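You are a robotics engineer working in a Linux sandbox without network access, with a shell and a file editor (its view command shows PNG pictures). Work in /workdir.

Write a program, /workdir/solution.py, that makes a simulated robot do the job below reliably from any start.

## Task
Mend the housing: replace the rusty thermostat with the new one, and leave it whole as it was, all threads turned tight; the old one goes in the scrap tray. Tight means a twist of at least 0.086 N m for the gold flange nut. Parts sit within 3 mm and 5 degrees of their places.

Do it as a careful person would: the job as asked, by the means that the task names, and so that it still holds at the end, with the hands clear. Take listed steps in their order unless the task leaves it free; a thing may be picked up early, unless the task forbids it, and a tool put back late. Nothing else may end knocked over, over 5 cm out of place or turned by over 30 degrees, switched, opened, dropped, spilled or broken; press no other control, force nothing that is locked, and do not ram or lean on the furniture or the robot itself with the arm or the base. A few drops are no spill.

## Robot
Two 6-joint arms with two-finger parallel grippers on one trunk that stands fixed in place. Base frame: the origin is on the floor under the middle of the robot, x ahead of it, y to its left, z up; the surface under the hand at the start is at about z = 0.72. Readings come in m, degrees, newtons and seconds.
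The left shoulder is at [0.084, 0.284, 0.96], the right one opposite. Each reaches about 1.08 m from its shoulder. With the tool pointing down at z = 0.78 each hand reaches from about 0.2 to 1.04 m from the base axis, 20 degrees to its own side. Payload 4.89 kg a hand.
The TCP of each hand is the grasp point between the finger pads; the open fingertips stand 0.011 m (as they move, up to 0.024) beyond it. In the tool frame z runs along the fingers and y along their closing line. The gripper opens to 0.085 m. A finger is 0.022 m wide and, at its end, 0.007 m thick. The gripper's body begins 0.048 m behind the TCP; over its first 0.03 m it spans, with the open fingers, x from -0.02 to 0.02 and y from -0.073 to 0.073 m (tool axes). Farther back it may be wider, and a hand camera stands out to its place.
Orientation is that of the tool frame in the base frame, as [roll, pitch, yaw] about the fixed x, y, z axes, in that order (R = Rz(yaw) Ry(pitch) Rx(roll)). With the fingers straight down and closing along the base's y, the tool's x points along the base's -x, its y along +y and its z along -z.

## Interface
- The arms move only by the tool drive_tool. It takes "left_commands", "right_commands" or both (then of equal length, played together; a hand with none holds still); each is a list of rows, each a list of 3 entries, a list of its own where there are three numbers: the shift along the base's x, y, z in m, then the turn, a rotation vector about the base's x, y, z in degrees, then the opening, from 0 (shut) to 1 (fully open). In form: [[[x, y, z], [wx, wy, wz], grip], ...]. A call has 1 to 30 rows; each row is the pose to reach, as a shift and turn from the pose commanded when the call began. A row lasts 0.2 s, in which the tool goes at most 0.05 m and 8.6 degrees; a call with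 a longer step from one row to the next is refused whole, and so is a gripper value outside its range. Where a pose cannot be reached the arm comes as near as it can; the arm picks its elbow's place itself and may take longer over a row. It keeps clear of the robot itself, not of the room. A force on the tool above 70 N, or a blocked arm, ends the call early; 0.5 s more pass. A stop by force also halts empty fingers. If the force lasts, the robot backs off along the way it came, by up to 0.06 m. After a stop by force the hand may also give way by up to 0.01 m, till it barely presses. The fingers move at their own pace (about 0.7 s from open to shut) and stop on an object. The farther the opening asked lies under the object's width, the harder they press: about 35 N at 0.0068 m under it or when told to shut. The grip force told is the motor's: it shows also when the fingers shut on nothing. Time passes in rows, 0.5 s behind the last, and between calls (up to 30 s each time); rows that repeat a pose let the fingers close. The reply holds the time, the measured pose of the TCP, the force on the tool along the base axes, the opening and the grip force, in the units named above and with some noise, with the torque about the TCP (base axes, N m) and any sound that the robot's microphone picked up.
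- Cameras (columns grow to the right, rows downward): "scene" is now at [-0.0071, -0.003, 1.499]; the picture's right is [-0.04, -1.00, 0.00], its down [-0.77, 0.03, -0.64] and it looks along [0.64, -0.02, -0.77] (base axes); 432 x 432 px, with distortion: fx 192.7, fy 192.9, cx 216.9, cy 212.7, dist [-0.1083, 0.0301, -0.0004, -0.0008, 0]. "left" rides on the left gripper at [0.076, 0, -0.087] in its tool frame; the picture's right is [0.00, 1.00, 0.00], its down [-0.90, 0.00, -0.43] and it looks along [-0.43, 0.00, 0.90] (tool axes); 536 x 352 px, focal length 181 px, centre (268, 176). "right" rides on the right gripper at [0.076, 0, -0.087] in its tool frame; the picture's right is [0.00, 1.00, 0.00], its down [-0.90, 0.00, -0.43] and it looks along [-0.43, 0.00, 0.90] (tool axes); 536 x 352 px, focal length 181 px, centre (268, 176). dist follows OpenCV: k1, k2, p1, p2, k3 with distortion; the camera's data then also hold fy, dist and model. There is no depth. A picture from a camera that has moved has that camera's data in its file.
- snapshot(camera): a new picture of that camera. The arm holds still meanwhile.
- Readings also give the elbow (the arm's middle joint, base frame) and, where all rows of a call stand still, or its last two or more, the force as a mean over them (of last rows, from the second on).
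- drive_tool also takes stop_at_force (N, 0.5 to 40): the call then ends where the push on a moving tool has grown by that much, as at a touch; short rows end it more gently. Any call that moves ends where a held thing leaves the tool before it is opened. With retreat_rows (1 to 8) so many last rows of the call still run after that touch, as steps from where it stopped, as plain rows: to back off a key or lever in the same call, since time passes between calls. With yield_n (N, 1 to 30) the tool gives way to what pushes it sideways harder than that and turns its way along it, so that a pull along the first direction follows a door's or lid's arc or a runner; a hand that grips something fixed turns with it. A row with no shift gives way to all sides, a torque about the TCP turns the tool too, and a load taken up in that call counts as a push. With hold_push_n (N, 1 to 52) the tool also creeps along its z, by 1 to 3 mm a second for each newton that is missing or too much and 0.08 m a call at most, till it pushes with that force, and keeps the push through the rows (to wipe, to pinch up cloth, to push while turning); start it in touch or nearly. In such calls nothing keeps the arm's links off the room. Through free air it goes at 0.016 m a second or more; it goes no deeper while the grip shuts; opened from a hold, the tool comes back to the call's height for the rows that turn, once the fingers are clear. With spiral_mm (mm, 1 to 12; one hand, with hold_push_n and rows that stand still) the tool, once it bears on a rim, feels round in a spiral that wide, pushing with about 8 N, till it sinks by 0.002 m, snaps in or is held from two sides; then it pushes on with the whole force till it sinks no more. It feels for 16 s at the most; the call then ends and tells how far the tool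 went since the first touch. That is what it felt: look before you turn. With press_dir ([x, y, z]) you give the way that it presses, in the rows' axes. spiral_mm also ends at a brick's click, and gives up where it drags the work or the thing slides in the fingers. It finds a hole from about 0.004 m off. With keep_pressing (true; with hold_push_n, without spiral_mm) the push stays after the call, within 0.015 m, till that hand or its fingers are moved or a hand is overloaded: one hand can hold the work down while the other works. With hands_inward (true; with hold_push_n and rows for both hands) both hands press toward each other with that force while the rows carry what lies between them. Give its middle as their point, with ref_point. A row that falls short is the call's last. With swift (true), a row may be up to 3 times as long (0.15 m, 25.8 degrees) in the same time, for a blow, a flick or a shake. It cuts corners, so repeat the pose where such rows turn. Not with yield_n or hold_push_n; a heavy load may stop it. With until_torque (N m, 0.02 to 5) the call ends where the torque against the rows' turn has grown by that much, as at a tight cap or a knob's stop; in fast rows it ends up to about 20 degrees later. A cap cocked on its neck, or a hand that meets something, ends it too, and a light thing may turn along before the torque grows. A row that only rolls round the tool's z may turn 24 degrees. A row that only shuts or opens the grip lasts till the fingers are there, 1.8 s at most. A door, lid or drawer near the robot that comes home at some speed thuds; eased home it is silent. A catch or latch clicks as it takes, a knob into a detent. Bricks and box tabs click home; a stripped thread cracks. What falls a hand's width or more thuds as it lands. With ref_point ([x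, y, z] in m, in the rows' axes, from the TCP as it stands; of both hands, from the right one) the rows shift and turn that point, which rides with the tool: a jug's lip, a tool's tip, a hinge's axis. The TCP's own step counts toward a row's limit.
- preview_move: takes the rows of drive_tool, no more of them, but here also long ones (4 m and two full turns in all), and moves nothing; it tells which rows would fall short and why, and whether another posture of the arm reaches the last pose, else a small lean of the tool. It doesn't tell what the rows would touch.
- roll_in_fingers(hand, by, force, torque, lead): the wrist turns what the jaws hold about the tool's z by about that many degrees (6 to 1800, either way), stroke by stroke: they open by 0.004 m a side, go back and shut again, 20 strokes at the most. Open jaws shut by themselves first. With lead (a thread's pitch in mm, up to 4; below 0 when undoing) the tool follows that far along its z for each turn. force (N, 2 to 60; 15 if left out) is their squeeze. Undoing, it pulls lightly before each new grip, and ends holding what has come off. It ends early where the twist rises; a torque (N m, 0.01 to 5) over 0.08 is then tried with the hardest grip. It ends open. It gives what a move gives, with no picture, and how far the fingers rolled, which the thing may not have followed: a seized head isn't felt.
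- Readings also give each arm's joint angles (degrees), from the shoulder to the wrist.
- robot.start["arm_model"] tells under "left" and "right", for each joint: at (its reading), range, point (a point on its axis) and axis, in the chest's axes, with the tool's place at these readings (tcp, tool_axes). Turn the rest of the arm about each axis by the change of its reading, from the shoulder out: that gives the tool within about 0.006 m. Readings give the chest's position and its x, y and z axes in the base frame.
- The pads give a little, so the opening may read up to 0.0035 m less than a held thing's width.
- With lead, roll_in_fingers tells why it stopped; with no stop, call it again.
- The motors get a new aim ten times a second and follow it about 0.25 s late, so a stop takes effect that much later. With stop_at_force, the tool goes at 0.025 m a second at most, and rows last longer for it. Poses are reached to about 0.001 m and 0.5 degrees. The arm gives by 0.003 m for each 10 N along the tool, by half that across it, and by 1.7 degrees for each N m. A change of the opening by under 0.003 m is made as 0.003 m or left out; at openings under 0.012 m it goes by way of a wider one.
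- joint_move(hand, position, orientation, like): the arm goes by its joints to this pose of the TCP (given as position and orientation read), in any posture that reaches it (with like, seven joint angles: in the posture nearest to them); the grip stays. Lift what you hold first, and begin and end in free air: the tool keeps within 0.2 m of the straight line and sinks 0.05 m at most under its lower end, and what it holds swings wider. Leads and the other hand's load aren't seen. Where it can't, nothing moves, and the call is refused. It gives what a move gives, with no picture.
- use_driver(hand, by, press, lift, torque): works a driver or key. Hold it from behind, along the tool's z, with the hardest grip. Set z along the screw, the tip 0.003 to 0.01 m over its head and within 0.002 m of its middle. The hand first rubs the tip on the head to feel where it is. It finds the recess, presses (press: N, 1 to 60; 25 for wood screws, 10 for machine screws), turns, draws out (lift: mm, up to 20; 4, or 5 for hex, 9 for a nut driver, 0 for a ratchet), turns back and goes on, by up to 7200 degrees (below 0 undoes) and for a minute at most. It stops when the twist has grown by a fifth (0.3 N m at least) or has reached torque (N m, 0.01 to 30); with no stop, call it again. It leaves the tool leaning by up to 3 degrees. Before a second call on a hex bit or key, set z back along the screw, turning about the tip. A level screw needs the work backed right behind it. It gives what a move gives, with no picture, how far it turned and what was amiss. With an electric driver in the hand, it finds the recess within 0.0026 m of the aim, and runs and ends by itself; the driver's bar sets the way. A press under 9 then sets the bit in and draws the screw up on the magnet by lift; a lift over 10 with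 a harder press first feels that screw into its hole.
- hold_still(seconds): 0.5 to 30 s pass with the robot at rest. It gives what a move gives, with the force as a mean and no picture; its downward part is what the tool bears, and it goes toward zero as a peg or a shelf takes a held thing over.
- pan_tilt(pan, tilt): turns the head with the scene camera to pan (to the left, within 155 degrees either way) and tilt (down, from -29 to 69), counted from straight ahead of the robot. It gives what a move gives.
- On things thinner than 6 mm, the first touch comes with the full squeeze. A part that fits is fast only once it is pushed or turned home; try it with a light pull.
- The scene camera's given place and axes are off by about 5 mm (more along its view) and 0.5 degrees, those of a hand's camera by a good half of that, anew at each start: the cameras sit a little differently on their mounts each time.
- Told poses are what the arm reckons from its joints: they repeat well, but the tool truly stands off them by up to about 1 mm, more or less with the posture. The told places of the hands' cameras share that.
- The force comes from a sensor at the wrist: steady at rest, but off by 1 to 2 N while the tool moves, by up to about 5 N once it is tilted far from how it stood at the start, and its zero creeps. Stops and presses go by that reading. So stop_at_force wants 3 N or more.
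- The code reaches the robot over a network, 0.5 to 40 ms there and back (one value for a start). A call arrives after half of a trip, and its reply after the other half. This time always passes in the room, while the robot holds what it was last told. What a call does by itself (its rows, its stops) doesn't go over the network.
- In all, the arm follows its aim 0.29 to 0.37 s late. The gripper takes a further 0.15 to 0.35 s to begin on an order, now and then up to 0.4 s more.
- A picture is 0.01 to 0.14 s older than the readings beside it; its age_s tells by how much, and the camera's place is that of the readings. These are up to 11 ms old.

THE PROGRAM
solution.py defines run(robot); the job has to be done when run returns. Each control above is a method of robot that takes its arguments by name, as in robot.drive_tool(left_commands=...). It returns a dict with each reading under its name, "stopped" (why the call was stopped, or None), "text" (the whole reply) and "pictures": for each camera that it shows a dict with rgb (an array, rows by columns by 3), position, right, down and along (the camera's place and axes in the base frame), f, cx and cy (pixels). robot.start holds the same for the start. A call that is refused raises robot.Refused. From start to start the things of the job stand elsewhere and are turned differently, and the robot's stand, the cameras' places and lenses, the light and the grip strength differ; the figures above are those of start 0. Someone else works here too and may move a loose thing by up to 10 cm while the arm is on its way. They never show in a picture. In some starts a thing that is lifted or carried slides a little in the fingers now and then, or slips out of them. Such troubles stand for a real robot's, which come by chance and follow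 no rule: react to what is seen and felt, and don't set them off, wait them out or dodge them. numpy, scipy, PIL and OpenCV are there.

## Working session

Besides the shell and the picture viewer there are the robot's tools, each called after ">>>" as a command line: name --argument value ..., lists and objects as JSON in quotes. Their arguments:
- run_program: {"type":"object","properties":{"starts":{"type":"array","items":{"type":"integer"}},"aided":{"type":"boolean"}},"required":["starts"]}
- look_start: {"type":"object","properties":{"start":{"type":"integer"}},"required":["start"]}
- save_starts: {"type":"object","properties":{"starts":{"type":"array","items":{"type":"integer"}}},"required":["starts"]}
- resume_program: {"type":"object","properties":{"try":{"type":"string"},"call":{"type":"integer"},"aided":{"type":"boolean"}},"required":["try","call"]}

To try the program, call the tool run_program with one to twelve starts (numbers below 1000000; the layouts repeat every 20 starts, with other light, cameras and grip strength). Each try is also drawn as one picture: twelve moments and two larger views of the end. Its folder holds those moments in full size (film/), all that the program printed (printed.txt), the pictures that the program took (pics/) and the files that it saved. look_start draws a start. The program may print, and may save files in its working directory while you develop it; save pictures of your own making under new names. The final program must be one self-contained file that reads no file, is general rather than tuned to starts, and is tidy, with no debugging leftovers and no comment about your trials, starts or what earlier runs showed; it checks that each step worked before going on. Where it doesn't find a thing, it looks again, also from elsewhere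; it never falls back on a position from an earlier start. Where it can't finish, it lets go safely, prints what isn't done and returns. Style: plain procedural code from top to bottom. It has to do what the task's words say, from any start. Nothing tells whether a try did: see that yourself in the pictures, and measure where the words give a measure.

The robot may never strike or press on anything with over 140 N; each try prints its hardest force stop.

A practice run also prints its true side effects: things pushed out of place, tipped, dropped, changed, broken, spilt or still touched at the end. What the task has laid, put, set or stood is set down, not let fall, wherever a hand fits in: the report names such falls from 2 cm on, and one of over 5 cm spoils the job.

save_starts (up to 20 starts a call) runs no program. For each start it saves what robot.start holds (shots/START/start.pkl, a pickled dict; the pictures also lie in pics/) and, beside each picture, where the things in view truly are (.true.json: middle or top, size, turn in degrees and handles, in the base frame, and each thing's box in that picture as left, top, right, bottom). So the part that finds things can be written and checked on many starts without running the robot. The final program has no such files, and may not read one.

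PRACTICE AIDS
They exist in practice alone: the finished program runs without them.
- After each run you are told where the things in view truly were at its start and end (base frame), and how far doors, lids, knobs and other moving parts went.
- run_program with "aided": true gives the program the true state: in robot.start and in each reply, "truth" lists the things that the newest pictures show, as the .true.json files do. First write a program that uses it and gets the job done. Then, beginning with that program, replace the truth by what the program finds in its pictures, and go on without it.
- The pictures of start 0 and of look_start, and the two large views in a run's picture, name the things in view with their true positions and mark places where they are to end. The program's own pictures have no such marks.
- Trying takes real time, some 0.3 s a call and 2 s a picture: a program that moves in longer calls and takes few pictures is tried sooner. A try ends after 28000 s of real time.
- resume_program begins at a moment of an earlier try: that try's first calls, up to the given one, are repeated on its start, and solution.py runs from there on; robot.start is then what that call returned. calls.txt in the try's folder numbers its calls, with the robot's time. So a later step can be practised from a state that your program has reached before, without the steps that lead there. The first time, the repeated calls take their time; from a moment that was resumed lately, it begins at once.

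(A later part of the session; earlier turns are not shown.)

```bash
cd /workdir && ls dev && wc -l dev/p*.py && cat dev/p1_head.py
```

```text
b1.py
build.sh
cases.py
common.py
drops.py
e1.py
e2.py
e3.py
e4.py
e5.py
e6.py
extra.py
inhand.py
lib.py
m1.py
m2.py
mkresume.py
mont.py
old
p1_head.py
p2_see.py
p3_move.py
p4_job.py
t1.py
t10.py
t11.py
t12.py
t13.py
t2.py
t3.py
t4.py
t5.py
t6.py
t7.py
t8.py
t9.py
tail.py
vis0.py
  110 dev/p1_head.py
  314 dev/p2_see.py
  116 dev/p3_move.py
  495 dev/p4_job.py
 1035 total
"""Replace the rusty thermostat in the housing with the new one.

The left hand does the work and its camera finds everything. Lengths are in metres and
angles in degrees; the shapes of the parts are given in millimetres. A pose is a pair of a
position and a rotation matrix, and a part's origin is the middle of its underside.
"""
import cv2
import numpy as np
from scipy.optimize import least_squares
from scipy.spatial.transform import Rotation

UP = np.array([0.0, 0.0, 1.0])
BENCH_HEIGHT = 0.72
FULL_OPENING = 0.085
FAST_ROLL = 23.99
FINGER_REACH = 0.024
WRIST_MIDDLE = -25.0
RIGHT_PARK = np.array([0.40, -0.42, 1.12])
TRAVEL_HEIGHT = 0.16
CARRY_HEIGHT = 0.098

STUD_OFFSET = 0.050
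FLANGE_HEIGHT = 0.060
NUT_SEAT_HEIGHT = 0.074
THERMOSTAT_SEAT_HEIGHT = 0.028
PITCH = 0.00125
THREAD_LENGTH = 0.0072
NUT_RELEASE = 0.022
TIGHT = 0.14
NUTS = (("first nut", -1), ("second nut", 1))

state = {}


class Unfinished(Exception):
    """A step could not be done."""


class Slipped(Exception):
    """The part in the fingers has left them."""


# ---------------------------------------------------------------- geometry and shapes

def spin(yaw):
    return Rotation.from_euler("z", yaw, degrees=True).as_matrix()


def turn(vector):
    return Rotation.from_rotvec(vector, degrees=True).as_matrix()


def heading(yaw):
    return spin(yaw)[:, 0]


def wrap(angle, period=360.0):
    return (angle + period / 2) % period - period / 2


def yaw_of(rotation):
    return np.degrees(np.arctan2(rotation[1, 0] - rotation[0, 1], rotation[0, 0] + rotation[1, 1]))


def tilt_of(rotation):
    return np.degrees(np.arccos(np.clip(rotation[2, 2], -1, 1)))


def place(pose, points):
    return np.asarray(points) @ pose[1].T + pose[0]


def at_height(point, z):
    return np.array([point[0], point[1], z])


def gap(a, b):
    return float(np.hypot(a[0] - b[0], a[1] - b[1]))


def ring(radius, z, x=0.0, sides=32):
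    a = (np.arange(sides) + 0.5) * 2 * np.pi / sides
    return np.c_[x + radius * np.cos(a), radius * np.sin(a), np.full(sides, z)] / 1000


def drum(radius, low, high, x=0.0, sides=32):
    return np.r_[ring(radius, low, x, sides), ring(radius, high, x, sides)]


def block(xs, ys, zs):
    return np.array([[x, y, z] for x in xs for y in ys for z in zs]) / 1000


# A layer is a colour that stands out, the convex pieces that have it, and those that hide it.
OUTLET_PIECES = [drum(33.7, 0, 7), np.r_[drum(29, 0, 7), drum(4.5, 0, 7, -50), drum(4.5, 0, 7, 50)],
                 drum(10.8, 0, 14, -50), drum(10.8, 0, 14, 50), drum(15, 7, 54),
                 np.r_[drum(16.6, 54, 56), ring(15.7, 58)]]
OUTLET = [("dark", OUTLET_PIECES, [])]

NUT_PIECES = [drum(8.5, 0.5, 2, sides=24), drum(7.5, 2, 11, sides=6)]
NUT = [("gold", NUT_PIECES, []), ("shade", [ring(3.7, 11, sides=24)], [])]

STRUT_TOP = 42
PIN, RIM, SPRING = drum(6.5, 31, 50.7), drum(26.2, 29, 31, sides=48), drum(14, 0, 28)
THERMOSTAT = [("light", [ring(23.8, 31, sides=48)], [PIN]), ("dark", [RIM], [PIN, SPRING]), ("copper", [PIN], [])]

PLATE = block((-79.6, 79.6), (-54.7, 54.7), (5.7,))
TOWER = [drum(36, 0, 70), block((-63, 63), (-14, 14), (45, 88)), drum(19, 60, 120)]
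ROUND_NUTS = [drum(r, 74 + low, 74 + high, x) for x in (-50, 50) for r, low, high in ((9, 0, 2), (7.4, 2, 11))]
HOUSING = [("cool", [PLATE], TOWER), ("gold", ROUND_NUTS, [drum(17, 70, 118)])]
```

```bash
cd /workdir && cat dev/p2_see.py
```

```text
# ---------------------------------------------------------------- pictures

def wood_colour(rgb):
    """The bench's colour: the commonest warm colour in a picture that shows much of it."""
    pixels = cv2.blur(rgb.astype(np.float32), (3, 3))[:230:2, ::2].reshape(-1, 3) + 1
    pixels = pixels[(pixels[:, 1] > 35) & (pixels[:, 0] < 250)]
    tone = np.log(pixels[:, :2] / pixels[:, 1:])
    grey = np.percentile(tone.sum(1), 5)
    warm = (tone.sum(1) > max(grey + 0.3, 0.35)) & (tone[:, 0] > 0) & (tone[:, 0] < 0.85) & (tone[:, 1] > 0.1)
    if warm.sum() < 500:
        return None
    near = warm
    for _ in range(5):
        closer = warm & (np.abs(tone - np.median(tone[near], axis=0)).max(1) < 0.1)
        near = closer if closer.any() else near
    return np.median(pixels[near], axis=0)


def ramp(value, low, high):
    return np.clip((value - low) / (high - low), 0, 1).astype(np.float32)


def colour_maps(rgb):
    """Maps of how much each pixel looks like each material, with the wood as the reference."""
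    scaled = cv2.GaussianBlur(rgb.astype(np.float32), (0, 0), 0.6) / state["wood"].astype(np.float32)
    red, green, blue = np.moveaxis(scaled, 2, 0)
    redness = np.log((red + 0.06) / (green + 0.06))
    blueness = np.log((blue + 0.06) / (green + 0.06))
    woody = (np.abs(redness) < 0.15) & (np.abs(blueness) < 0.2) & (green > 0.25)
    level = float(np.median(green[woody])) if woody.sum() > 2000 else 1.0
    light = (red + green) / (2 * level)
    glare = ramp(rgb[..., :2].min(2).astype(float), 235, 250) * ramp(-blueness, -0.35, -0.2)
    return {"light": np.log(light + 0.15),
            "shade": -np.log(light + 0.15),
            "dark": 1 - ramp(light, 0.0, 1.0),
            "cool": (blue - red) / level,
            "gold": np.maximum(ramp((green - blue) / (green + 0.6 * level), 0.0, 0.35), glare),
            "copper": ramp(redness, 0.1, 0.5),
            "is wood": woody.astype(np.float32),
            "is plate": ramp(blueness - redness, 0.45, 0.7) * ramp(light, 0.2, 0.35) * ramp(light, 2.0, 1.7),
            "is red": ramp(redness, 0.45, 0.7)}


def finger_mask(shape, opening):
    """Where the gripper itself shows in its camera's picture."""
    inner = 1420 * opening / 2
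    top = np.interp(opening, [0, 0.03, 0.05, 0.085], [193, 193, 195, 203])
    side = np.array([[0, 296], [inner * 1.1 - 2, 296], [inner - 3, top + 20], [inner - 3, top], [inner + 24, top],
                     [inner + 42, top + 33], [inner + 85, top + 40], [270, top + 125], [270, 360], [0, 360]])
    mask = np.zeros(shape, np.uint8)
    for sign in (1, -1):
        cv2.fillPoly(mask, [np.round(side * [sign, 1] + [shape[1] / 2, 0]).astype(np.int32)], 1)
    return mask


def make_view(picture, opening):
    view = colour_maps(picture["rgb"])
    view.update(position=np.array(picture["position"], float), f=picture["f"],
                axes=np.array([picture["right"], picture["down"], picture["along"]], float),
                centre=np.array([picture["cx"], picture["cy"]]) - 0.5,
                clear=1 - finger_mask(picture["rgb"].shape[:2], opening).astype(np.float32))
    return view


def camera(view, mount=None):
    """The camera's place and axes, corrected for how it sits on its mount."""
    mount = state["mount"] if mount is None else mount
    return view["position"] + mount[:3] @ view["axes"] / 1000, turn(mount[3:]) @ view["axes"]


def project(view, points, mount=None):
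    position, axes = camera(view, mount)
    local = (np.asarray(points) - position) @ axes.T
    return view["centre"] + view["f"] * local[..., :2] / np.maximum(local[..., 2:], 0.005)


def sample(image, pixels):
    pixels = np.asarray(pixels, np.float32)
    grid = pixels.reshape(-1, pixels.shape[-2], 2)
    return cv2.remap(image, grid[..., 0], grid[..., 1], cv2.INTER_LINEAR).reshape(pixels.shape[:-1])


def plan_grid(centre, half, cell, z):
    steps = np.arange(-round(half / cell), round(half / cell) + 1) * cell
    x, y = np.meshgrid(centre[0] + steps, centre[1] + steps)
    return np.dstack([x, y, np.full_like(x, z)])


def plan(views, name, grid):
    """A colour map as seen from above on a level plane, averaged over the views that show it."""
    total, seen = np.zeros((2,) + grid.shape[:2], np.float32)
    for view in views:
        pixels = project(view, grid)
        clear = sample(view["clear"], pixels)
        total += clear * sample(view[name], pixels)
        seen += clear
    return total / np.maximum(seen, 1e-3)


def average(image, kernel):
    kernel = kernel.astype(np.float32)
    return cv2.filter2D(image, -1, kernel / kernel.sum(), borderType=cv2.BORDER_CONSTANT)


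def kernel_axes(half, cell, yaw=0.0):
    local = plan_grid((0, 0), half, cell, 0) @ spin(yaw)
    return local[..., 0], local[..., 1]


def annulus(cell, low, high):
    radius = np.hypot(*kernel_axes(high + cell, cell))
    return (radius >= low) & (radius <= high)


def distances(grid, point):
    return np.hypot(grid[..., 0] - point[0], grid[..., 1] - point[1])


def peak(score, grid):
    index = np.unravel_index(np.argmax(score), score.shape)
    return float(score[index]), grid[index].copy()


# ---------------------------------------------------------------- fitting shapes to edges

def outline(view, pieces, hiding, pose):
    """Points on the visible outline of convex pieces, with outward normals in the picture."""
    every = pieces + hiding
    flat = [project(view, place(pose, piece)).astype(np.float32) for piece in every]
    hulls = [cv2.convexHull(pixels, returnPoints=False)[:, 0] for pixels in flat]
    sides = []
    for pixels, hull in zip(flat, hulls):
        along = np.roll(pixels[hull], -1, 0) - pixels[hull]
        length = np.linalg.norm(along, axis=1) + 1e-6
        sides.append((pixels[hull], np.c_[along[:, 1], -along[:, 0]] / length[:, None], length))
    points, normals = [], []
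    for i, piece in enumerate(pieces):
        _, normal, length = sides[i]
        ends = np.cumsum(length)
        stations = np.arange(0.75, min(ends[-1], 3000), 1.5)
        side = np.searchsorted(ends, stations)
        share = ((ends[side] - stations) / length[side])[:, None]
        point = piece[hulls[i][side]] * share + piece[np.roll(hulls[i], -1)[side]] * (1 - share)
        pixels = project(view, place(pose, point))
        keep = np.ones(len(point), bool)
        for j, (corner, outward, _) in enumerate(sides):
            if j != i:
                outside = (pixels @ outward.T - (corner * outward).sum(1)).max(1)
                keep &= outside > (0.1 if j < len(pieces) else 1.5)
        points.append(point[keep])
        normals.append(normal[side][keep])
    return np.concatenate(points), np.concatenate(normals)


def find_edges(view, layer, pose, reach):
    """For the outline of a layer: the edge next to each point in the picture, and its weight."""
    colour, pieces, hiding = layer
    points, normals = outline(view, pieces, hiding, pose)
    if len(points):
        pixels = project(view, place(pose, points))
        keep = sample(view["clear"], pixels) > 0.99
        points, normals, pixels = points[keep], normals[keep], pixels[keep]
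    if not len(points):
        return None
    steps = np.arange(-reach - 1, reach + 1.01, 0.25)
    profile = sample(view[colour], pixels[:, None] + steps[None, :, None] * normals[:, None])
    fall = profile[:, :-6] - profile[:, 6:]
    best = np.argmax(fall[:, 1:-1], axis=1) + 1
    before, top, after = (fall[np.arange(len(best)), best + k] for k in (-1, 0, 1))
    crest = (top >= before) & (top >= after)
    offset = steps[3:-3][best] + 0.25 * np.clip((after - before) / (2 * (2 * top - before - after) + 1e-6), -1, 1)
    return points, normals, pixels + offset[:, None] * normals, crest * ramp(top, 0.04, 0.2)


def nudged(pose, change):
    return pose[0] + change[:3] / 1000, turn(change[3:6]) @ pose[1]


def refine(views, layers, pose, freedom, reaches=(4, 2.5, 1.5, 1.5), calibrate=False):
    """Fit a shape to the edges in the views.

    freedom tells how far the pose may be off along x, y, z (mm) and about them (degrees).
    Returns the pose and the share of the outline that then lies on an edge.
    """
    spread = np.r_[freedom, [3, 3, 3, 0.3, 0.3, 0.3] if calibrate else []]
    free = spread > 0
    values, support = np.zeros(len(spread)), 0.0
    for reach in reaches:
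        edges = [(view, find_edges(view, layer, nudged(pose, values), reach)) for view in views for layer in layers]
        edges = [(view, found) for view, found in edges if found is not None]
        if not edges:
            return pose, 0.0
        weight = np.concatenate([found[3] for _, found in edges])

        def misses(unknown):
            values[free] = unknown
            moved, mount = nudged(pose, values), values[6:] if calibrate else None
            return np.concatenate([((project(view, place(moved, points), mount) - edge) * normals).sum(1)
                                   for view, (points, normals, edge, _) in edges])

        def residuals(unknown):
            scale = reach / 4
            miss = misses(unknown)
            return np.r_[np.sqrt(weight * np.log1p((miss / scale) ** 2)) * np.sign(miss) * scale,
                         unknown / spread[free]]

        solution = least_squares(residuals, values[free], x_scale=spread[free], max_nfev=12).x
        support = float(np.mean((np.abs(misses(solution)) < 0.8) * weight))
        if calibrate:
            state["mount"] = values[6:].copy()
    return nudged(pose, values), support


# ---------------------------------------------------------------- finding things

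def spot_housing(views, around):
    """The blue base plate: a rectangle of its size with bare wood all round."""
    cell = 0.003
    grid = plan_grid(around, 0.5, cell, state["bench"] + 0.004)
    plate, wood = plan(views, "is plate", grid), plan(views, "is wood", grid)
    best = (0.0, None)
    for yaw in range(0, 180, 4):
        x, y = kernel_axes(0.12, cell, yaw)
        outside = np.maximum(np.abs(x) - 0.080, np.abs(y) - 0.055)
        inner, outer = (outside < -0.001) & (outside > -0.016), (outside > 0.001) & (outside < 0.014)
        score, position = peak(average(plate, inner) * average(wood, outer), grid)
        if score > best[0]:
            best = (score, (at_height(position, state["bench"]), spin(yaw)))
    return best


def spot_tray(views, around):
    """The red square of the scrap tray."""
    cell = 0.003
    grid = plan_grid(around, 0.5, cell, state["bench"] + 0.022)
    red = plan(views, "is red", grid)
    best = (0.0, None)
    for yaw in range(0, 90, 5):
        x, y = kernel_axes(0.12, cell, yaw)
        outside = np.maximum(np.abs(x), np.abs(y)) - 0.060
        score, position = peak(average(red, outside < 0) - average(red, (outside > 0.004) & (outside < 0.02)), grid)
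        if score > best[0]:
            best = (score, (at_height(position, state["bench"]), spin(yaw)))
    return best


def covered(view, pieces, pose, pixels, margin=1.0):
    """Which pixels fall on the picture of these convex pieces."""
    mask = np.zeros(view["clear"].shape, np.uint8)
    for piece in pieces:
        hull = cv2.convexHull(np.clip(project(view, place(pose, piece)), -2000, 2000).astype(np.float32))
        hull = np.round(hull * 16).astype(np.int32)
        cv2.fillConvexPoly(mask, hull, 1, shift=4)
        if margin:
            cv2.polylines(mask, [hull], True, 1, int(2 * margin), shift=4)
    return mask if pixels is None else sample(mask.astype(np.float32), pixels)


def with_struts(views, pose):
    """A thermostat's pose turned so that its x runs along one of the three struts."""
    yaws = np.arange(0, 360, 2.0)
    radii = np.linspace(9, 18, 10)
    ridge = np.c_[radii, np.zeros(10), np.interp(radii, [6.5, 20], [STRUT_TOP, 31])] / 1000
    points = np.array([ridge @ spin(yaw).T for yaw in yaws])
    score = np.zeros(len(yaws))
    for view in views:
        pixels = project(view, place(pose, points))
        light = sample(view["light"], pixels)
        clear = sample(view["clear"] * (1 - covered(view, [PIN], pose, None)), pixels)
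        before, after = light - np.roll(light, 8, 0), light - np.roll(light, -8, 0)
        clear = clear * np.roll(clear, 8, 0) * np.roll(clear, -8, 0)
        score += np.sqrt(np.abs((clear * (before + after)).mean(1)) + 0.01) * np.sqrt(
            (clear * np.minimum(np.abs(before), np.abs(after))).mean(1))
    score = score.reshape(3, -1).sum(0)
    score = sum(np.roll(score, k) for k in range(-3, 4)) + sum(np.roll(score, k) for k in range(-1, 2))
    return pose[0], pose[1] @ spin(yaws[np.argmax(score)])


def score_nut(views, grid, cell):
    body = grid + 0.007 * UP
    brass = plan(views, "gold", body) * (1 - plan(views, "copper", body))
    around = average(brass, annulus(cell, 0.012, 0.02))
    ring_shape = average(brass, annulus(cell, 0.004, 0.008)) - around - np.maximum(around - 0.25, 0)
    hole = average(plan(views, "dark", grid + 0.010 * UP), annulus(cell, 0, 0.0025))
    return [(np.maximum(ring_shape, 0) * (0.5 + hole), yaw) for yaw in (0, 20, 40)]


def score_thermostat(views, grid, cell):
    disc = grid + 0.031 * UP
    brass = plan(views, "gold", disc) * (1 - plan(views, "copper", disc))
    face = average(brass, annulus(cell, 0.012, 0.022)) - average(brass, annulus(cell, 0.028, 0.036))
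    rim = average(plan(views, "dark", disc), annulus(cell, 0.0235, 0.027))
    pin = average(plan(views, "copper", grid + 0.049 * UP), annulus(cell, 0, 0.005))
    return [(1.5 * np.maximum(face, 0) * (0.3 + rim) * (0.3 + pin), 0)]


def score_outlet(views, grid, cell):
    dark = plan(views, "dark", grid + 0.007 * UP) * (1 - plan(views, "is red", grid + 0.007 * UP))
    mouth = average(plan(views, "dark", grid + 0.058 * UP), annulus(cell, 0, 0.014))
    scores = []
    for yaw in range(0, 180, 5):
        x, y = kernel_axes(0.08, cell, yaw)
        outside = np.minimum(np.hypot(x, y) - 0.034, np.hypot(np.maximum(np.abs(x) - 0.05, 0), y) - 0.011)
        edge = average(dark, (outside < 0) & (outside > -0.01)) - average(dark, (outside > 0.003) & (outside < 0.013))
        scores.append((2 * np.maximum(edge, 0) * mouth, yaw))
    return scores


def bare_distance(views, grid, cell):
    """For each point of the bench: how far it is to anything that isn't bare wood."""
    wood = np.max([average(plan([view], "is wood", grid), np.ones((3, 3))) for view in views], axis=0)
    return cv2.distanceTransform(np.pad(wood > 0.55, 1).astype(np.uint8), cv2.DIST_L2, 5)[1:-1, 1:-1] * cell
```

```bash
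cd /workdir && cat dev/p3_move.py && cat dev/p4_job.py
```

```text
# ---------------------------------------------------------------- moving the hand

def hand(side="left"):
    """A hand's measured pose; its rotation is none with the fingers down and the camera behind."""
    reply = state["reply"]
    tool = Rotation.from_euler("xyz", reply[side + "_orientation"], degrees=True).as_matrix()
    return np.array(reply[side + "_position"], float), tool @ np.diag([-1.0, 1.0, -1.0])


def width():
    return state["reply"]["left_grip_width"]


def wrist_yaw(rotation):
    return WRIST_MIDDLE + wrap(yaw_of(rotation) - WRIST_MIDDLE)


def drive(rows, **options):
    """Play rows of (position, rotation, opening). Returns why the robot stopped early, if it did."""
    for first in range(0, len(rows), 30):
        position, rotation, _ = state["aim"]
        batch = rows[first:first + 30]
        commands = [[(row[0] - position).tolist(), Rotation.from_matrix(row[1] @ rotation.T).as_rotvec(degrees=True).tolist(),
                     float(np.clip(row[2] / FULL_OPENING, 0, 1))] for row in batch]
        state["reply"] = state["robot"].drive_tool(left_commands=commands, **options)
        stopped = state["reply"]["stopped"]
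        state["aim"] = batch[-1]
        if stopped and "stop_at_force" in options and gap(hand()[0], batch[-1][0]) < 0.002:
            state["aim"] = (at_height(batch[-1][0], hand()[0][2]),) + batch[-1][1:]
        elif stopped:
            state["aim"] = hand() + batch[-1][2:]
        if state["held"] and (width() < 0.001 or "left the tool" in (stopped or "")):
            raise Slipped(state["held"])
        if stopped:
            return stopped
    return None


def rows_to(start, position=None, rotation=None, opening=None, step=0.04, roll=FAST_ROLL):
    """Rows from a row on: the fingers move first, then the wrist rolls, then the hand goes straight."""
    position = start[0] if position is None else np.asarray(position, float)
    rotation = start[1] if rotation is None else rotation
    opening = start[2] if opening is None else opening
    rows = [(start[0], start[1], opening)] if opening != start[2] else []
    yaws = wrist_yaw(start[1]), wrist_yaw(rotation)
    leans = start[1] @ spin(-yaws[0]), rotation @ spin(-yaws[1])
    if abs(yaws[1] - yaws[0]) > 1:
        count = int(np.ceil(abs(yaws[1] - yaws[0]) / roll))
        rows += [(start[0], leans[0] @ spin(yaw), opening) for yaw in np.linspace(*yaws, count + 1)[1:]]
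    tipping = Rotation.from_matrix(leans[1] @ leans[0].T).as_rotvec(degrees=True)
    count = int(np.ceil(max(np.linalg.norm(position - start[0]) / step, np.linalg.norm(tipping) / 7.5) - 1e-6))
    for share in np.linspace(0, 1, max(count, 0 if rows else 1) + 1)[1:]:
        rows.append((start[0] + share * (position - start[0]), turn(share * tipping) @ leans[0] @ spin(yaws[1]), opening))
    return rows


def move(position=None, rotation=None, opening=None, step=0.04, roll=FAST_ROLL, wait=0, **options):
    rows = rows_to(state["aim"], position, rotation, opening, step, roll)
    return drive(rows + rows[-1:] * wait, **options)


def settle():
    """In free air: go on to the pose that was asked for, if the hand is farther off than its play."""
    position, rotation, opening = state["aim"]
    for _ in range(3):
        now = hand()
        if np.linalg.norm(now[0] - position) < 0.0011 and Rotation.from_matrix(now[1].T @ rotation).magnitude() < 0.011:
            return
        state["aim"] = (now[0] + 0.25 * np.clip(position - now[0], -0.001, 0.001), now[1], opening)
        move(position, rotation)
    if np.linalg.norm(hand()[0] - position) > 0.006:
        raise Unfinished(f"the hand could not get to {np.round(position, 3)}")


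def travel(position, rotation, height=None, opening=None, via=()):
    """Rise to a safe height, go across and come down; gently with a part in the fingers."""
    start, step = state["aim"], 0.02 if state["held"] else 0.04
    height = state["bench"] + TRAVEL_HEIGHT if height is None else height
    rows = rows_to(start, at_height(start[0], height), step=step) if start[0][2] < height - 0.002 else [start]
    for point in list(via) + [position]:
        rows += rows_to(rows[-1], at_height(point, max(height, position[2])), rotation, opening, step)
    if position[2] < height:
        rows += rows_to(rows[-1], position, step=step)
    if drive(rows):
        raise Unfinished("the hand met something on its way")
    settle()


def lower(z, force=4.0):
    """Go straight down to a height, or till the hand touches. Returns whether it touched."""
    return bool(move(at_height(state["aim"][0], z), step=0.004, stop_at_force=force))


def let_go(opening):
    state["held"] = None
    move(opening=opening)


def look():
    picture = state["robot"].snapshot(camera="left")["pictures"]["left"]
    if state["wood"] is None:
        state["wood"] = wood_colour(picture["rgb"])
    return None if state["wood"] is None else make_view(picture, width())


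def look_from(position, yaw):
    travel(position, spin(yaw))
    return look()


def park_right_hand():
    shift = RIGHT_PARK - hand("right")[0]
    shares = np.linspace(0, 1, int(np.linalg.norm(shift) / 0.04) + 2)[1:31]
    state["reply"] = state["robot"].drive_tool(right_commands=[[(shift * s).tolist(), [0, 0, 0], 1] for s in shares])


# ---------------------------------------------------------------- looking for the parts

KINDS = {
    "nut": dict(layers=NUT, score=score_nut, cell=0.001, period=60, radius=0.009, grip=0.0272,
                width=0.0128, opening=0.026, hover=0.040),
    "outlet": dict(layers=OUTLET, score=score_outlet, cell=0.002, period=180, radius=0.061, grip=0.055,
                   width=0.0328, opening=0.052, hover=0.045),
    "thermostat": dict(layers=THERMOSTAT, score=score_thermostat, cell=0.002, period=120, radius=0.026, grip=0.067,
                       width=0.0140, opening=0.030, hover=0.035),
}


def kind_of(name):
    return KINDS[name.split()[-1]]


def on_housing(x=0.0, y=0.0, z=0.0):
    return place(state["housing"], [x, y, z])


def work_yaw():
    """The hand's yaw with the fingers closing along the line of the studs."""
    return yaw_of(state["housing"][1]) - 90


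def overview(number=0):
    """A picture of the bench round the housing; each number is another point of view."""
    along, back, yaw = ((-0.10, 0.045, 0), (-0.03, 0.0, -50), (-0.17, 0.06, 40), (0.0, 0.10, 10))[number % 4]
    state["overview"] = look_from(on_housing(along, back, 0.29), work_yaw() + yaw)
    return state["overview"]


def find_housing():
    for target, yaw in (((0.62, 0.06), -45), ((0.7, 0.15), 0), ((0.55, -0.15), -90), ((0.6, 0.3), 30)):
        view = look_from(at_height(target, BENCH_HEIGHT + 0.33), yaw)
        score, pose = spot_housing([view], target) if view else (0, None)
        if score > 0.2:
            state["housing"] = pose[0], spin(WRIST_MIDDLE + 90 + wrap(yaw_of(pose[1]) - WRIST_MIDDLE - 90, 180))
            return
    raise Unfinished("the housing was not found")


def measure_housing():
    """Feel the bench's height, then fit the housing and the camera's mount to several pictures."""
    views = [overview()]
    spot = free_spot("nut")
    travel(spot + (FINGER_REACH + 0.02) * UP, spin(work_yaw()), opening=0.02)
    if not lower(spot[2] + FINGER_REACH - 0.02):
        raise Unfinished("the bench was not where it seemed to be")
    state["bench"] = hand()[0][2] - FINGER_REACH
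    state["housing"] = at_height(state["housing"][0], state["bench"]), state["housing"][1]
    move(hand()[0] + 0.1 * UP)
    move(opening=0.06)
    for yaws in ((90, 0, -90), (-45, 45)):
        views += [look_from(on_housing(z=TRAVEL_HEIGHT), work_yaw() + yaw) for yaw in yaws]
        pose, support = refine(views, HOUSING, state["housing"], [10, 10, 0, 0, 0, 5], (7, 5, 3, 2, 1.5, 1.5), True)
        if support > 0.45:
            state["housing"] = pose
            return views
    raise Unfinished("the housing could not be measured")


def free_spot(name):
    """A bare place on the near side of the housing, with room for the part and the hand."""
    cell, radius = 0.004, kind_of(name)["radius"]
    grid = plan_grid(on_housing(), 0.35, cell, state["bench"])
    room = np.minimum(bare_distance([state["overview"]], grid, cell) - radius - 0.015,
                      distances(grid, on_housing()) - 0.115)
    for other, pose in state["places"].items():
        if other != name:
            room = np.minimum(room, distances(grid, pose[0]) - radius - kind_of(other)["radius"] - 0.04)
    for spot in state["bad spots"]:
        room = np.minimum(room, distances(grid, spot) - 0.04)
    if kind_of(name)["period"] == 60 and "outlet" not in state["places"]:
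        room = np.minimum(room, distances(grid, free_spot("outlet")) - 0.11)
    beyond = np.maximum((grid - on_housing()) @ heading(work_yaw()), 0)
    score = 10 * np.minimum(room, 0) + np.minimum(room, 0.015) - 0.3 * distances(grid, on_housing()) - beyond
    return peak(score, grid)[1]


def recognise(name, views, around, half):
    """The pose of an upright part on the bench within some distance of a point, or None."""
    kind = kind_of(name)
    grid = plan_grid(around, half + kind["radius"] + 0.012, kind["cell"], state["bench"])
    allowed = (distances(grid, around) <= half) & (distances(grid, on_housing()) > 0.055)
    for other, pose in state["places"].items():
        if other != name:
            allowed &= distances(grid, pose[0]) > min(kind_of(other)["radius"], 0.034) + 0.005
    peaks = [peak(score * allowed, grid) + (yaw,) for score, yaw in kind["score"](views, grid, kind["cell"])]
    best, found = 0.3, None
    for score, position, yaw in sorted(peaks, key=lambda item: -item[0])[:3]:
        if score > 0.15:
            freedom = [4, 4, 0, 0, 0, 10 if kind["period"] == 180 else 0]
            pose, support = refine(views, kind["layers"], (position, spin(yaw)), freedom)
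            if support > best:
                best, found = support, pose
    return found


def search(name, views=()):
    """Look for a part all round the housing, from one point of view after another."""
    for number in range(-len(views), 4):
        view = views[number] if number < 0 else overview(number)
        for half in (0.13, 0.35):
            around = state["places"][name][0] if name in state["places"] and half < 0.2 else on_housing()
            pose = recognise(name, [view], around, half)
            if pose:
                return pose
    raise Unfinished(f"the {name} was not found")


def grip_pose(name, pose, near=None):
    """The hand's pose that holds an upright part."""
    kind, near = kind_of(name), work_yaw() if near is None else near
    return pose[0] + kind["grip"] * UP, spin(near + wrap(yaw_of(pose[1]) - 90 - near, kind["period"]))


def aside(rotation, angle):
    """The hand rolled by an angle, toward the middle of the wrist's range."""
    yaw = wrist_yaw(rotation)
    return spin(yaw + (angle if yaw < WRIST_MIDDLE else -angle))


def locate(name):
    """Bring the open hand over a loose part and measure its pose, following it if it was moved."""
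    kind = kind_of(name)
    for _ in range(7):
        if name not in state["places"]:
            state["places"][name] = search(name)
        known = state["places"][name]
        position, rotation = grip_pose(name, known)
        travel(position + (kind["hover"] + 0.02) * UP, aside(rotation, 70), opening=kind["opening"])
        views = [look()]
        move(position + kind["hover"] * UP, rotation)
        views.append(look())
        early, late = (recognise(name, [view], known[0], 0.03) for view in views)
        if early and late and gap(early[0], late[0]) < 0.002 and gap(late[0], known[0]) < 0.012:
            pose = recognise(name, views, late[0], 0.004) or late
            if kind["period"] == 60:
                pose = pose[0], known[1]
            state["places"][name] = with_struts(views, pose) if kind["period"] == 120 else pose
            return state["places"][name]
        state["places"][name] = late or search(name)
    raise Unfinished(f"the {name} could not be made out")


def locate_tray(views=()):
    for number in range(-len(views), 4):
        score, pose = spot_tray([views[number] if number < 0 else overview(number)], on_housing())
        if score > 0.42:
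            return pose
    raise Unfinished("the scrap tray was not found")


# ---------------------------------------------------------------- taking and putting

def hold_upright(name, foot_height):
    """Note that the fingers hold an upright part on their middle line."""
    state["held"], state["hold"] = name, ((foot_height - hand()[0][2]) * UP, spin(90))


def held_pose():
    return place(hand(), state["hold"][0]), hand()[1] @ state["hold"][1]


def hand_for(pose):
    """The hand's pose that brings the held part to a pose."""
    rotation = pose[1] @ state["hold"][1].T
    return pose[0] - rotation @ state["hold"][0], rotation


def check_hold():
    """The outlet's ears show whether it has turned in the fingers."""
    view = look()
    if state["held"] == "outlet":
        seen, support = refine([view], OUTLET, held_pose(), [3, 3, 3, 0, 0, 10], (8, 5, 3, 2, 1.5))
        slide = yaw_of(seen[1] @ held_pose()[1].T)
        if support > 0.4 and abs(slide) > 1.5:
            state["hold"] = state["hold"][0], state["hold"][1] @ spin(slide)


def shut_on(name):
    """Shut the fingers. Returns whether they stop at the part's width."""
    move(opening=0.0)
    return kind_of(name)["width"] - 0.0012 < width() < kind_of(name)["width"] + 0.0026


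def take(name, position, rotation):
    """From above a part: come down on it and shut the fingers. Returns whether they hold it."""
    move(at_height(position, position[2] + 0.016), rotation, step=0.02)
    settle()
    return not lower(position[2], 5.0) and shut_on(name)


def fetch(name):
    """Pick an upright part up from the bench. Gripping it from two sides in turn centres it."""
    kind = kind_of(name)
    for _ in range(4):
        position, rotation = grip_pose(name, locate(name))
        held = take(name, position, aside(rotation, 60 if kind["period"] == 60 else 90))
        for _ in range(3):
            if held and kind["period"] == 60 and width() > kind["width"] + 0.0006:
                rotation = aside(rotation, 30)
            if held:
                move(opening=kind["width"] + 0.009, rotation=rotation)
                held = shut_on(name)
            if held and width() < kind["width"] + 0.0006:
                hold_upright(name, state["bench"])
                look()
                return
        move(position + kind["hover"] * UP, opening=kind["opening"], step=0.02)
    raise Unfinished(f"the {name} could not be picked up")


def carry(pose):
    """Carry the held part to a pose, over the housing. A nut goes round the outlet's spigot."""
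    position, rotation = hand_for(pose)
    start, via = state["aim"][0], []
    nearest = min(gap(start + share * (position - start), on_housing()) for share in np.linspace(0, 1, 30))
    if state["held"].endswith("nut") and nearest < STUD_OFFSET - 0.004:
        ends = sorted((start, position), key=lambda point: gap(point, on_housing()))
        side = state["housing"][1][:, 1]
        via = [ends[0] + 0.06 * side * (1 if (ends[1] - on_housing()) @ side > 0 else -1)]
    travel(position, rotation, state["bench"] + CARRY_HEIGHT + position[2] - pose[0][2], via=via)


def release():
    """Open the fingers and draw them back from the part."""
    kind = kind_of(state["held"])
    state["places"][state["held"]] = held_pose()
    let_go(kind["opening"])
    move(place(state["aim"], kind["hover"] * UP), step=0.02)


def put_down(height):
    """Lower the held part onto a surface at some height and let go. Returns False if it meets anything else."""
    goal = hand()[0][2] + height - held_pose()[0][2]
    if not lower(goal - 0.012, 3.5) or hand()[0][2] > goal + 0.006:
        return False
    release()
    look()
    return True


def lay_down(name):
    for attempt in range(4):
        spot = free_spot(name)
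        carry((spot + 0.02 * UP, spin(work_yaw() + 90)))
        check_hold()
        if put_down(spot[2]):
            state["places"][name] = at_height(state["places"][name][0], spot[2]), spin(yaw_of(state["places"][name][1]))
            return True
        state["bad spots"].append(spot)
        overview(attempt)
    raise Unfinished(f"no free place was found for the {name}")


def seat(pose, rim):
    """Lower the held part into its place; where it comes down on the rim, feel round for the way in."""
    def touch(offset):
        check_hold()
        position, rotation = hand_for(pose)
        move(position + offset + (rim + 0.003) * UP, rotation)
        settle()
        lower(position[2] - 0.005)
        return hand()[0][2] - position[2]

    carry((pose[0] + (rim + 0.01) * UP, pose[1]))
    offsets = [np.zeros(3)] + [r / 1000 * heading(a + 25 * r) for r in (1.2, 2.4) for a in range(0, 360, 60)]
    heights = []
    for offset in offsets:
        heights.append(touch(offset))
        if heights[-1] < rim / 3:
            return True
        move(hand()[0] + 0.004 * UP)
    step_down = max(heights) - min(heights) > rim / 2
    return step_down and touch(offsets[np.argmin(heights)]) < min(heights) + 0.001


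def inspect(name, pose):
    """Look at a part from two sides. Returns whether it sits at a pose."""
    kind = kind_of(name)
    views = [look_from(pose[0] + (kind["grip"] + kind["hover"]) * UP, work_yaw() + yaw) for yaw in (50, -50)]
    seen, support = refine(views, kind["layers"], pose, [3, 3, 3, 4, 4, 5 if name == "outlet" else 0])
    state["places"][name] = seen
    _log("   inspect", name, (seen[0] - pose[0]) * 1000, tilt_of(seen[1]), yaw_of(seen[1] @ pose[1].T), support)
    return support > 0.4 and gap(seen[0], pose[0]) < 0.002 and abs(seen[0][2] - pose[0][2]) < 0.003 and tilt_of(seen[1]) < 4


# ---------------------------------------------------------------- the threads

def stroke_ends():
    middle = WRIST_MIDDLE - 10 + wrap(work_yaw() - WRIST_MIDDLE + 10, 60)
    return middle - 119.9, middle + 119.9


def regrip(name, position, yaw):
    rows = rows_to(state["aim"], position, spin(yaw), NUT_RELEASE)
    drive(rows + rows_to(rows[-1], opening=0.0))
    if not 0.0115 < width() < 0.0155:
        raise Slipped(name)


def comes_off(name):
    """Pull lightly on the gripped nut. If it comes along, it is held from then on."""
    before = state["aim"][0].copy(), hand()[0][2]
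    move(before[0] + 0.003 * UP, wait=1)
    if hand()[0][2] < before[1] + 0.0017:
        move(before[0])
        return False
    hold_upright(name, hand()[0][2] - KINDS["nut"]["grip"])
    return True


def unscrew(name, side):
    """Turn a nut off its stud, feeling meanwhile where the stud stands, and end holding it."""
    first, last = stroke_ends()
    position = on_housing(side * STUD_OFFSET, 0, NUT_SEAT_HEIGHT + KINDS["nut"]["grip"])
    top, felt = position[2] + THREAD_LENGTH, []
    travel(position + 0.025 * UP, spin(first), opening=0.024)
    if not take(name, position, spin(first)):
        raise Unfinished(f"the {name} could not be gripped")
    for stroke in range(16):
        felt.append(hand()[0])
        move(rotation=spin(last))
        felt.append(hand()[0])
        position = at_height(np.mean(felt[-8:], axis=0), min(position[2] + PITCH * (last - first) / 360, top))
        state["studs"][side] = at_height(position, state["bench"])
        if position[2] > top - 0.0003 and comes_off(name):
            move(at_height(position, state["bench"] + CARRY_HEIGHT + KINDS["nut"]["grip"]), step=0.01)
            look()
            return
        regrip(name, position, first)
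    raise Unfinished(f"the {name} did not come off")


def twist():
    return state["reply"]["left_ft_torque"][2]


def tighten(zero):
    """Turn on in small steps. Returns whether the nut then holds against the wanted twist."""
    twists = [0.0]
    for step in range(14):
        move(rotation=spin(wrist_yaw(state["aim"][1]) - (2.5 if twists[-1] < TIGHT - 0.03 else 1.2)), wait=1)
        twists.append(twist() - zero)
        if np.mean(twists[-2:]) > TIGHT:
            return True
        if step > 3 and np.mean(twists[-3:]) < 0.04:
            break
    return False


def screw_on(name, side):
    """Set the held nut on its stud and turn it tight. Returns False if the thread doesn't catch."""
    last, first = stroke_ends()
    stud = state["studs"][side]
    if not seat((stud + (NUT_SEAT_HEIGHT + THREAD_LENGTH) * UP, spin(work_yaw() + 90)), 0.006):
        return not lay_down(name)
    let_go(NUT_RELEASE)
    zero = twist()
    bottom = stud[2] + NUT_SEAT_HEIGHT + KINDS["nut"]["grip"]
    z, yaw = min(hand()[0][2], bottom + THREAD_LENGTH + 0.001) - 0.001, first
    for stroke in range(16):
        regrip(name, at_height(stud, max(z, bottom)), yaw)
        z -= PITCH * (first - last) / 360
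        near_end = z < bottom - 0.0005
        if move(rotation=spin(last), roll=8 if near_end else FAST_ROLL, until_torque=0.1 if near_end else 0.15):
            if wrist_yaw(state["aim"][1]) > last + 30 and tighten(zero):
                move(hand()[0] + 0.035 * UP, opening=NUT_RELEASE, step=0.02)
                look()
                return True
        elif stroke == 2 and comes_off(name):
            return not lay_down(name)
        yaw = first - (first - wrist_yaw(state["aim"][1]) + 1) % 60 + 1
    raise Unfinished(f"the {name} did not get tight")


# ---------------------------------------------------------------- the job

def lift_out(name, height):
    """Take a part from its place in the middle of the housing."""
    kind = kind_of(name)
    position = on_housing(z=height + kind["grip"])
    travel(position + kind["hover"] * UP, spin(work_yaw()), opening=kind["opening"])
    if not take(name, position, spin(work_yaw())):
        raise Unfinished(f"the {name} could not be gripped")
    hold_upright(name, state["bench"] + height)
    move(position + 0.004 * UP, step=0.002)
    if move(on_housing(z=CARRY_HEIGHT + kind["grip"]), step=0.01, stop_at_force=20):
        move(position, step=0.01, stop_at_force=5)
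        state["held"] = None
        raise Unfinished(f"the {name} is stuck")
    look()


def old_thermostat_yaw():
    """Which way the old thermostat's struts point, to the nearest sixth of a turn from the studs."""
    seated = on_housing(z=THERMOSTAT_SEAT_HEIGHT), state["housing"][1]
    views = [look_from(on_housing(z=0.135), work_yaw() + yaw) for yaw in (-70, 0)]
    turned = wrap(yaw_of(with_struts(views, seated)[1] @ seated[1].T), 120)
    return yaw_of(seated[1]) + 60 * round(turned / 60)


def scrap():
    """Set the held thermostat down in the tray, following the tray if it was moved."""
    for _ in range(6):
        floor = state["tray"][0] + 0.004 * UP
        carry((at_height(floor, state["bench"] + CARRY_HEIGHT), held_pose()[1]))
        state["tray"] = locate_tray([look()])
        if gap(state["tray"][0], floor) < 0.008:
            move(hand()[0] - 0.06 * UP, step=0.02)
            if put_down(floor[2]):
                return True
    raise Unfinished("the old thermostat could not be put in the tray")


def fit(name, pose, rim):
    """Put the held part in its place in the housing. Returns whether it then sits there."""
    if not seat(pose, rim):
        return not lay_down(name)
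    release()
    return inspect(name, pose)


def retrieve(name):
    where = at_height(state["places"][name][0], state["bench"] + 0.17)
    for yaw in (-100, -35, 30, 95):
        look_from(where, work_yaw() + yaw)
    fetch(name)


def handle(name, get, put):
    """Get a part and put it where it goes, taking it up again if it slips or doesn't end there."""
    for attempt in range(6):
        try:
            retrieve(name) if attempt else get()
            if put():
                return
        except Slipped:
            state["held"] = None
            state["places"][name] = at_height(hand()[0], state["bench"]), spin(work_yaw() + 90)
            look()
    raise Unfinished(f"the {name} could not be brought to its place")


def mend():
    park_right_hand()
    find_housing()
    state["places"]["new thermostat"] = search("new thermostat", measure_housing())
    for name, side in NUTS:
        handle(name, lambda: unscrew(name, side), lambda: lay_down(name))
    line = state["studs"][1] - state["studs"][-1]
    state["housing"] = state["studs"][-1] + line / 2, spin(np.degrees(np.arctan2(line[1], line[0])))
    overview()
    handle("outlet", lambda: lift_out("outlet", FLANGE_HEIGHT), lambda: lay_down("outlet"))
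    state["tray"] = locate_tray()
    seats = {"new thermostat": ((on_housing(z=THERMOSTAT_SEAT_HEIGHT), spin(old_thermostat_yaw())), 0.003),
             "outlet": ((on_housing(z=FLANGE_HEIGHT), state["housing"][1]), 0.027)}
    handle("old thermostat", lambda: lift_out("old thermostat", THERMOSTAT_SEAT_HEIGHT), scrap)
    for name, (pose, rim) in seats.items():
        handle(name, lambda: fetch(name), lambda: fit(name, pose, rim))
        del state["places"][name]
    for name, side in NUTS:
        handle(name, lambda: fetch(name), lambda: screw_on(name, side))
        del state["places"][name]


def stand_clear():
    """Set down what the fingers hold, open them and lift the hand."""
    if state["held"]:
        try:
            lay_down(state["held"])
        except (Unfinished, Slipped):
            state["held"] = None
            lower(state["bench"])
    let_go(width() + 0.01)
    move(hand()[0] + 0.05 * UP, step=0.02)
    move(at_height(hand()[0], state["bench"] + 0.29))


def run(robot):
    state.clear()
    state.update(robot=robot, reply=robot.start, wood=None, mount=np.zeros(6), bench=BENCH_HEIGHT, held=None,
                 places={}, studs={})
    state["bad spots"] = []
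    state["aim"] = hand() + (FULL_OPENING,)
    try:
        mend()
    except (Unfinished, robot.Refused) as trouble:
        print("Not done:", trouble)
    stand_clear()
    look()
```

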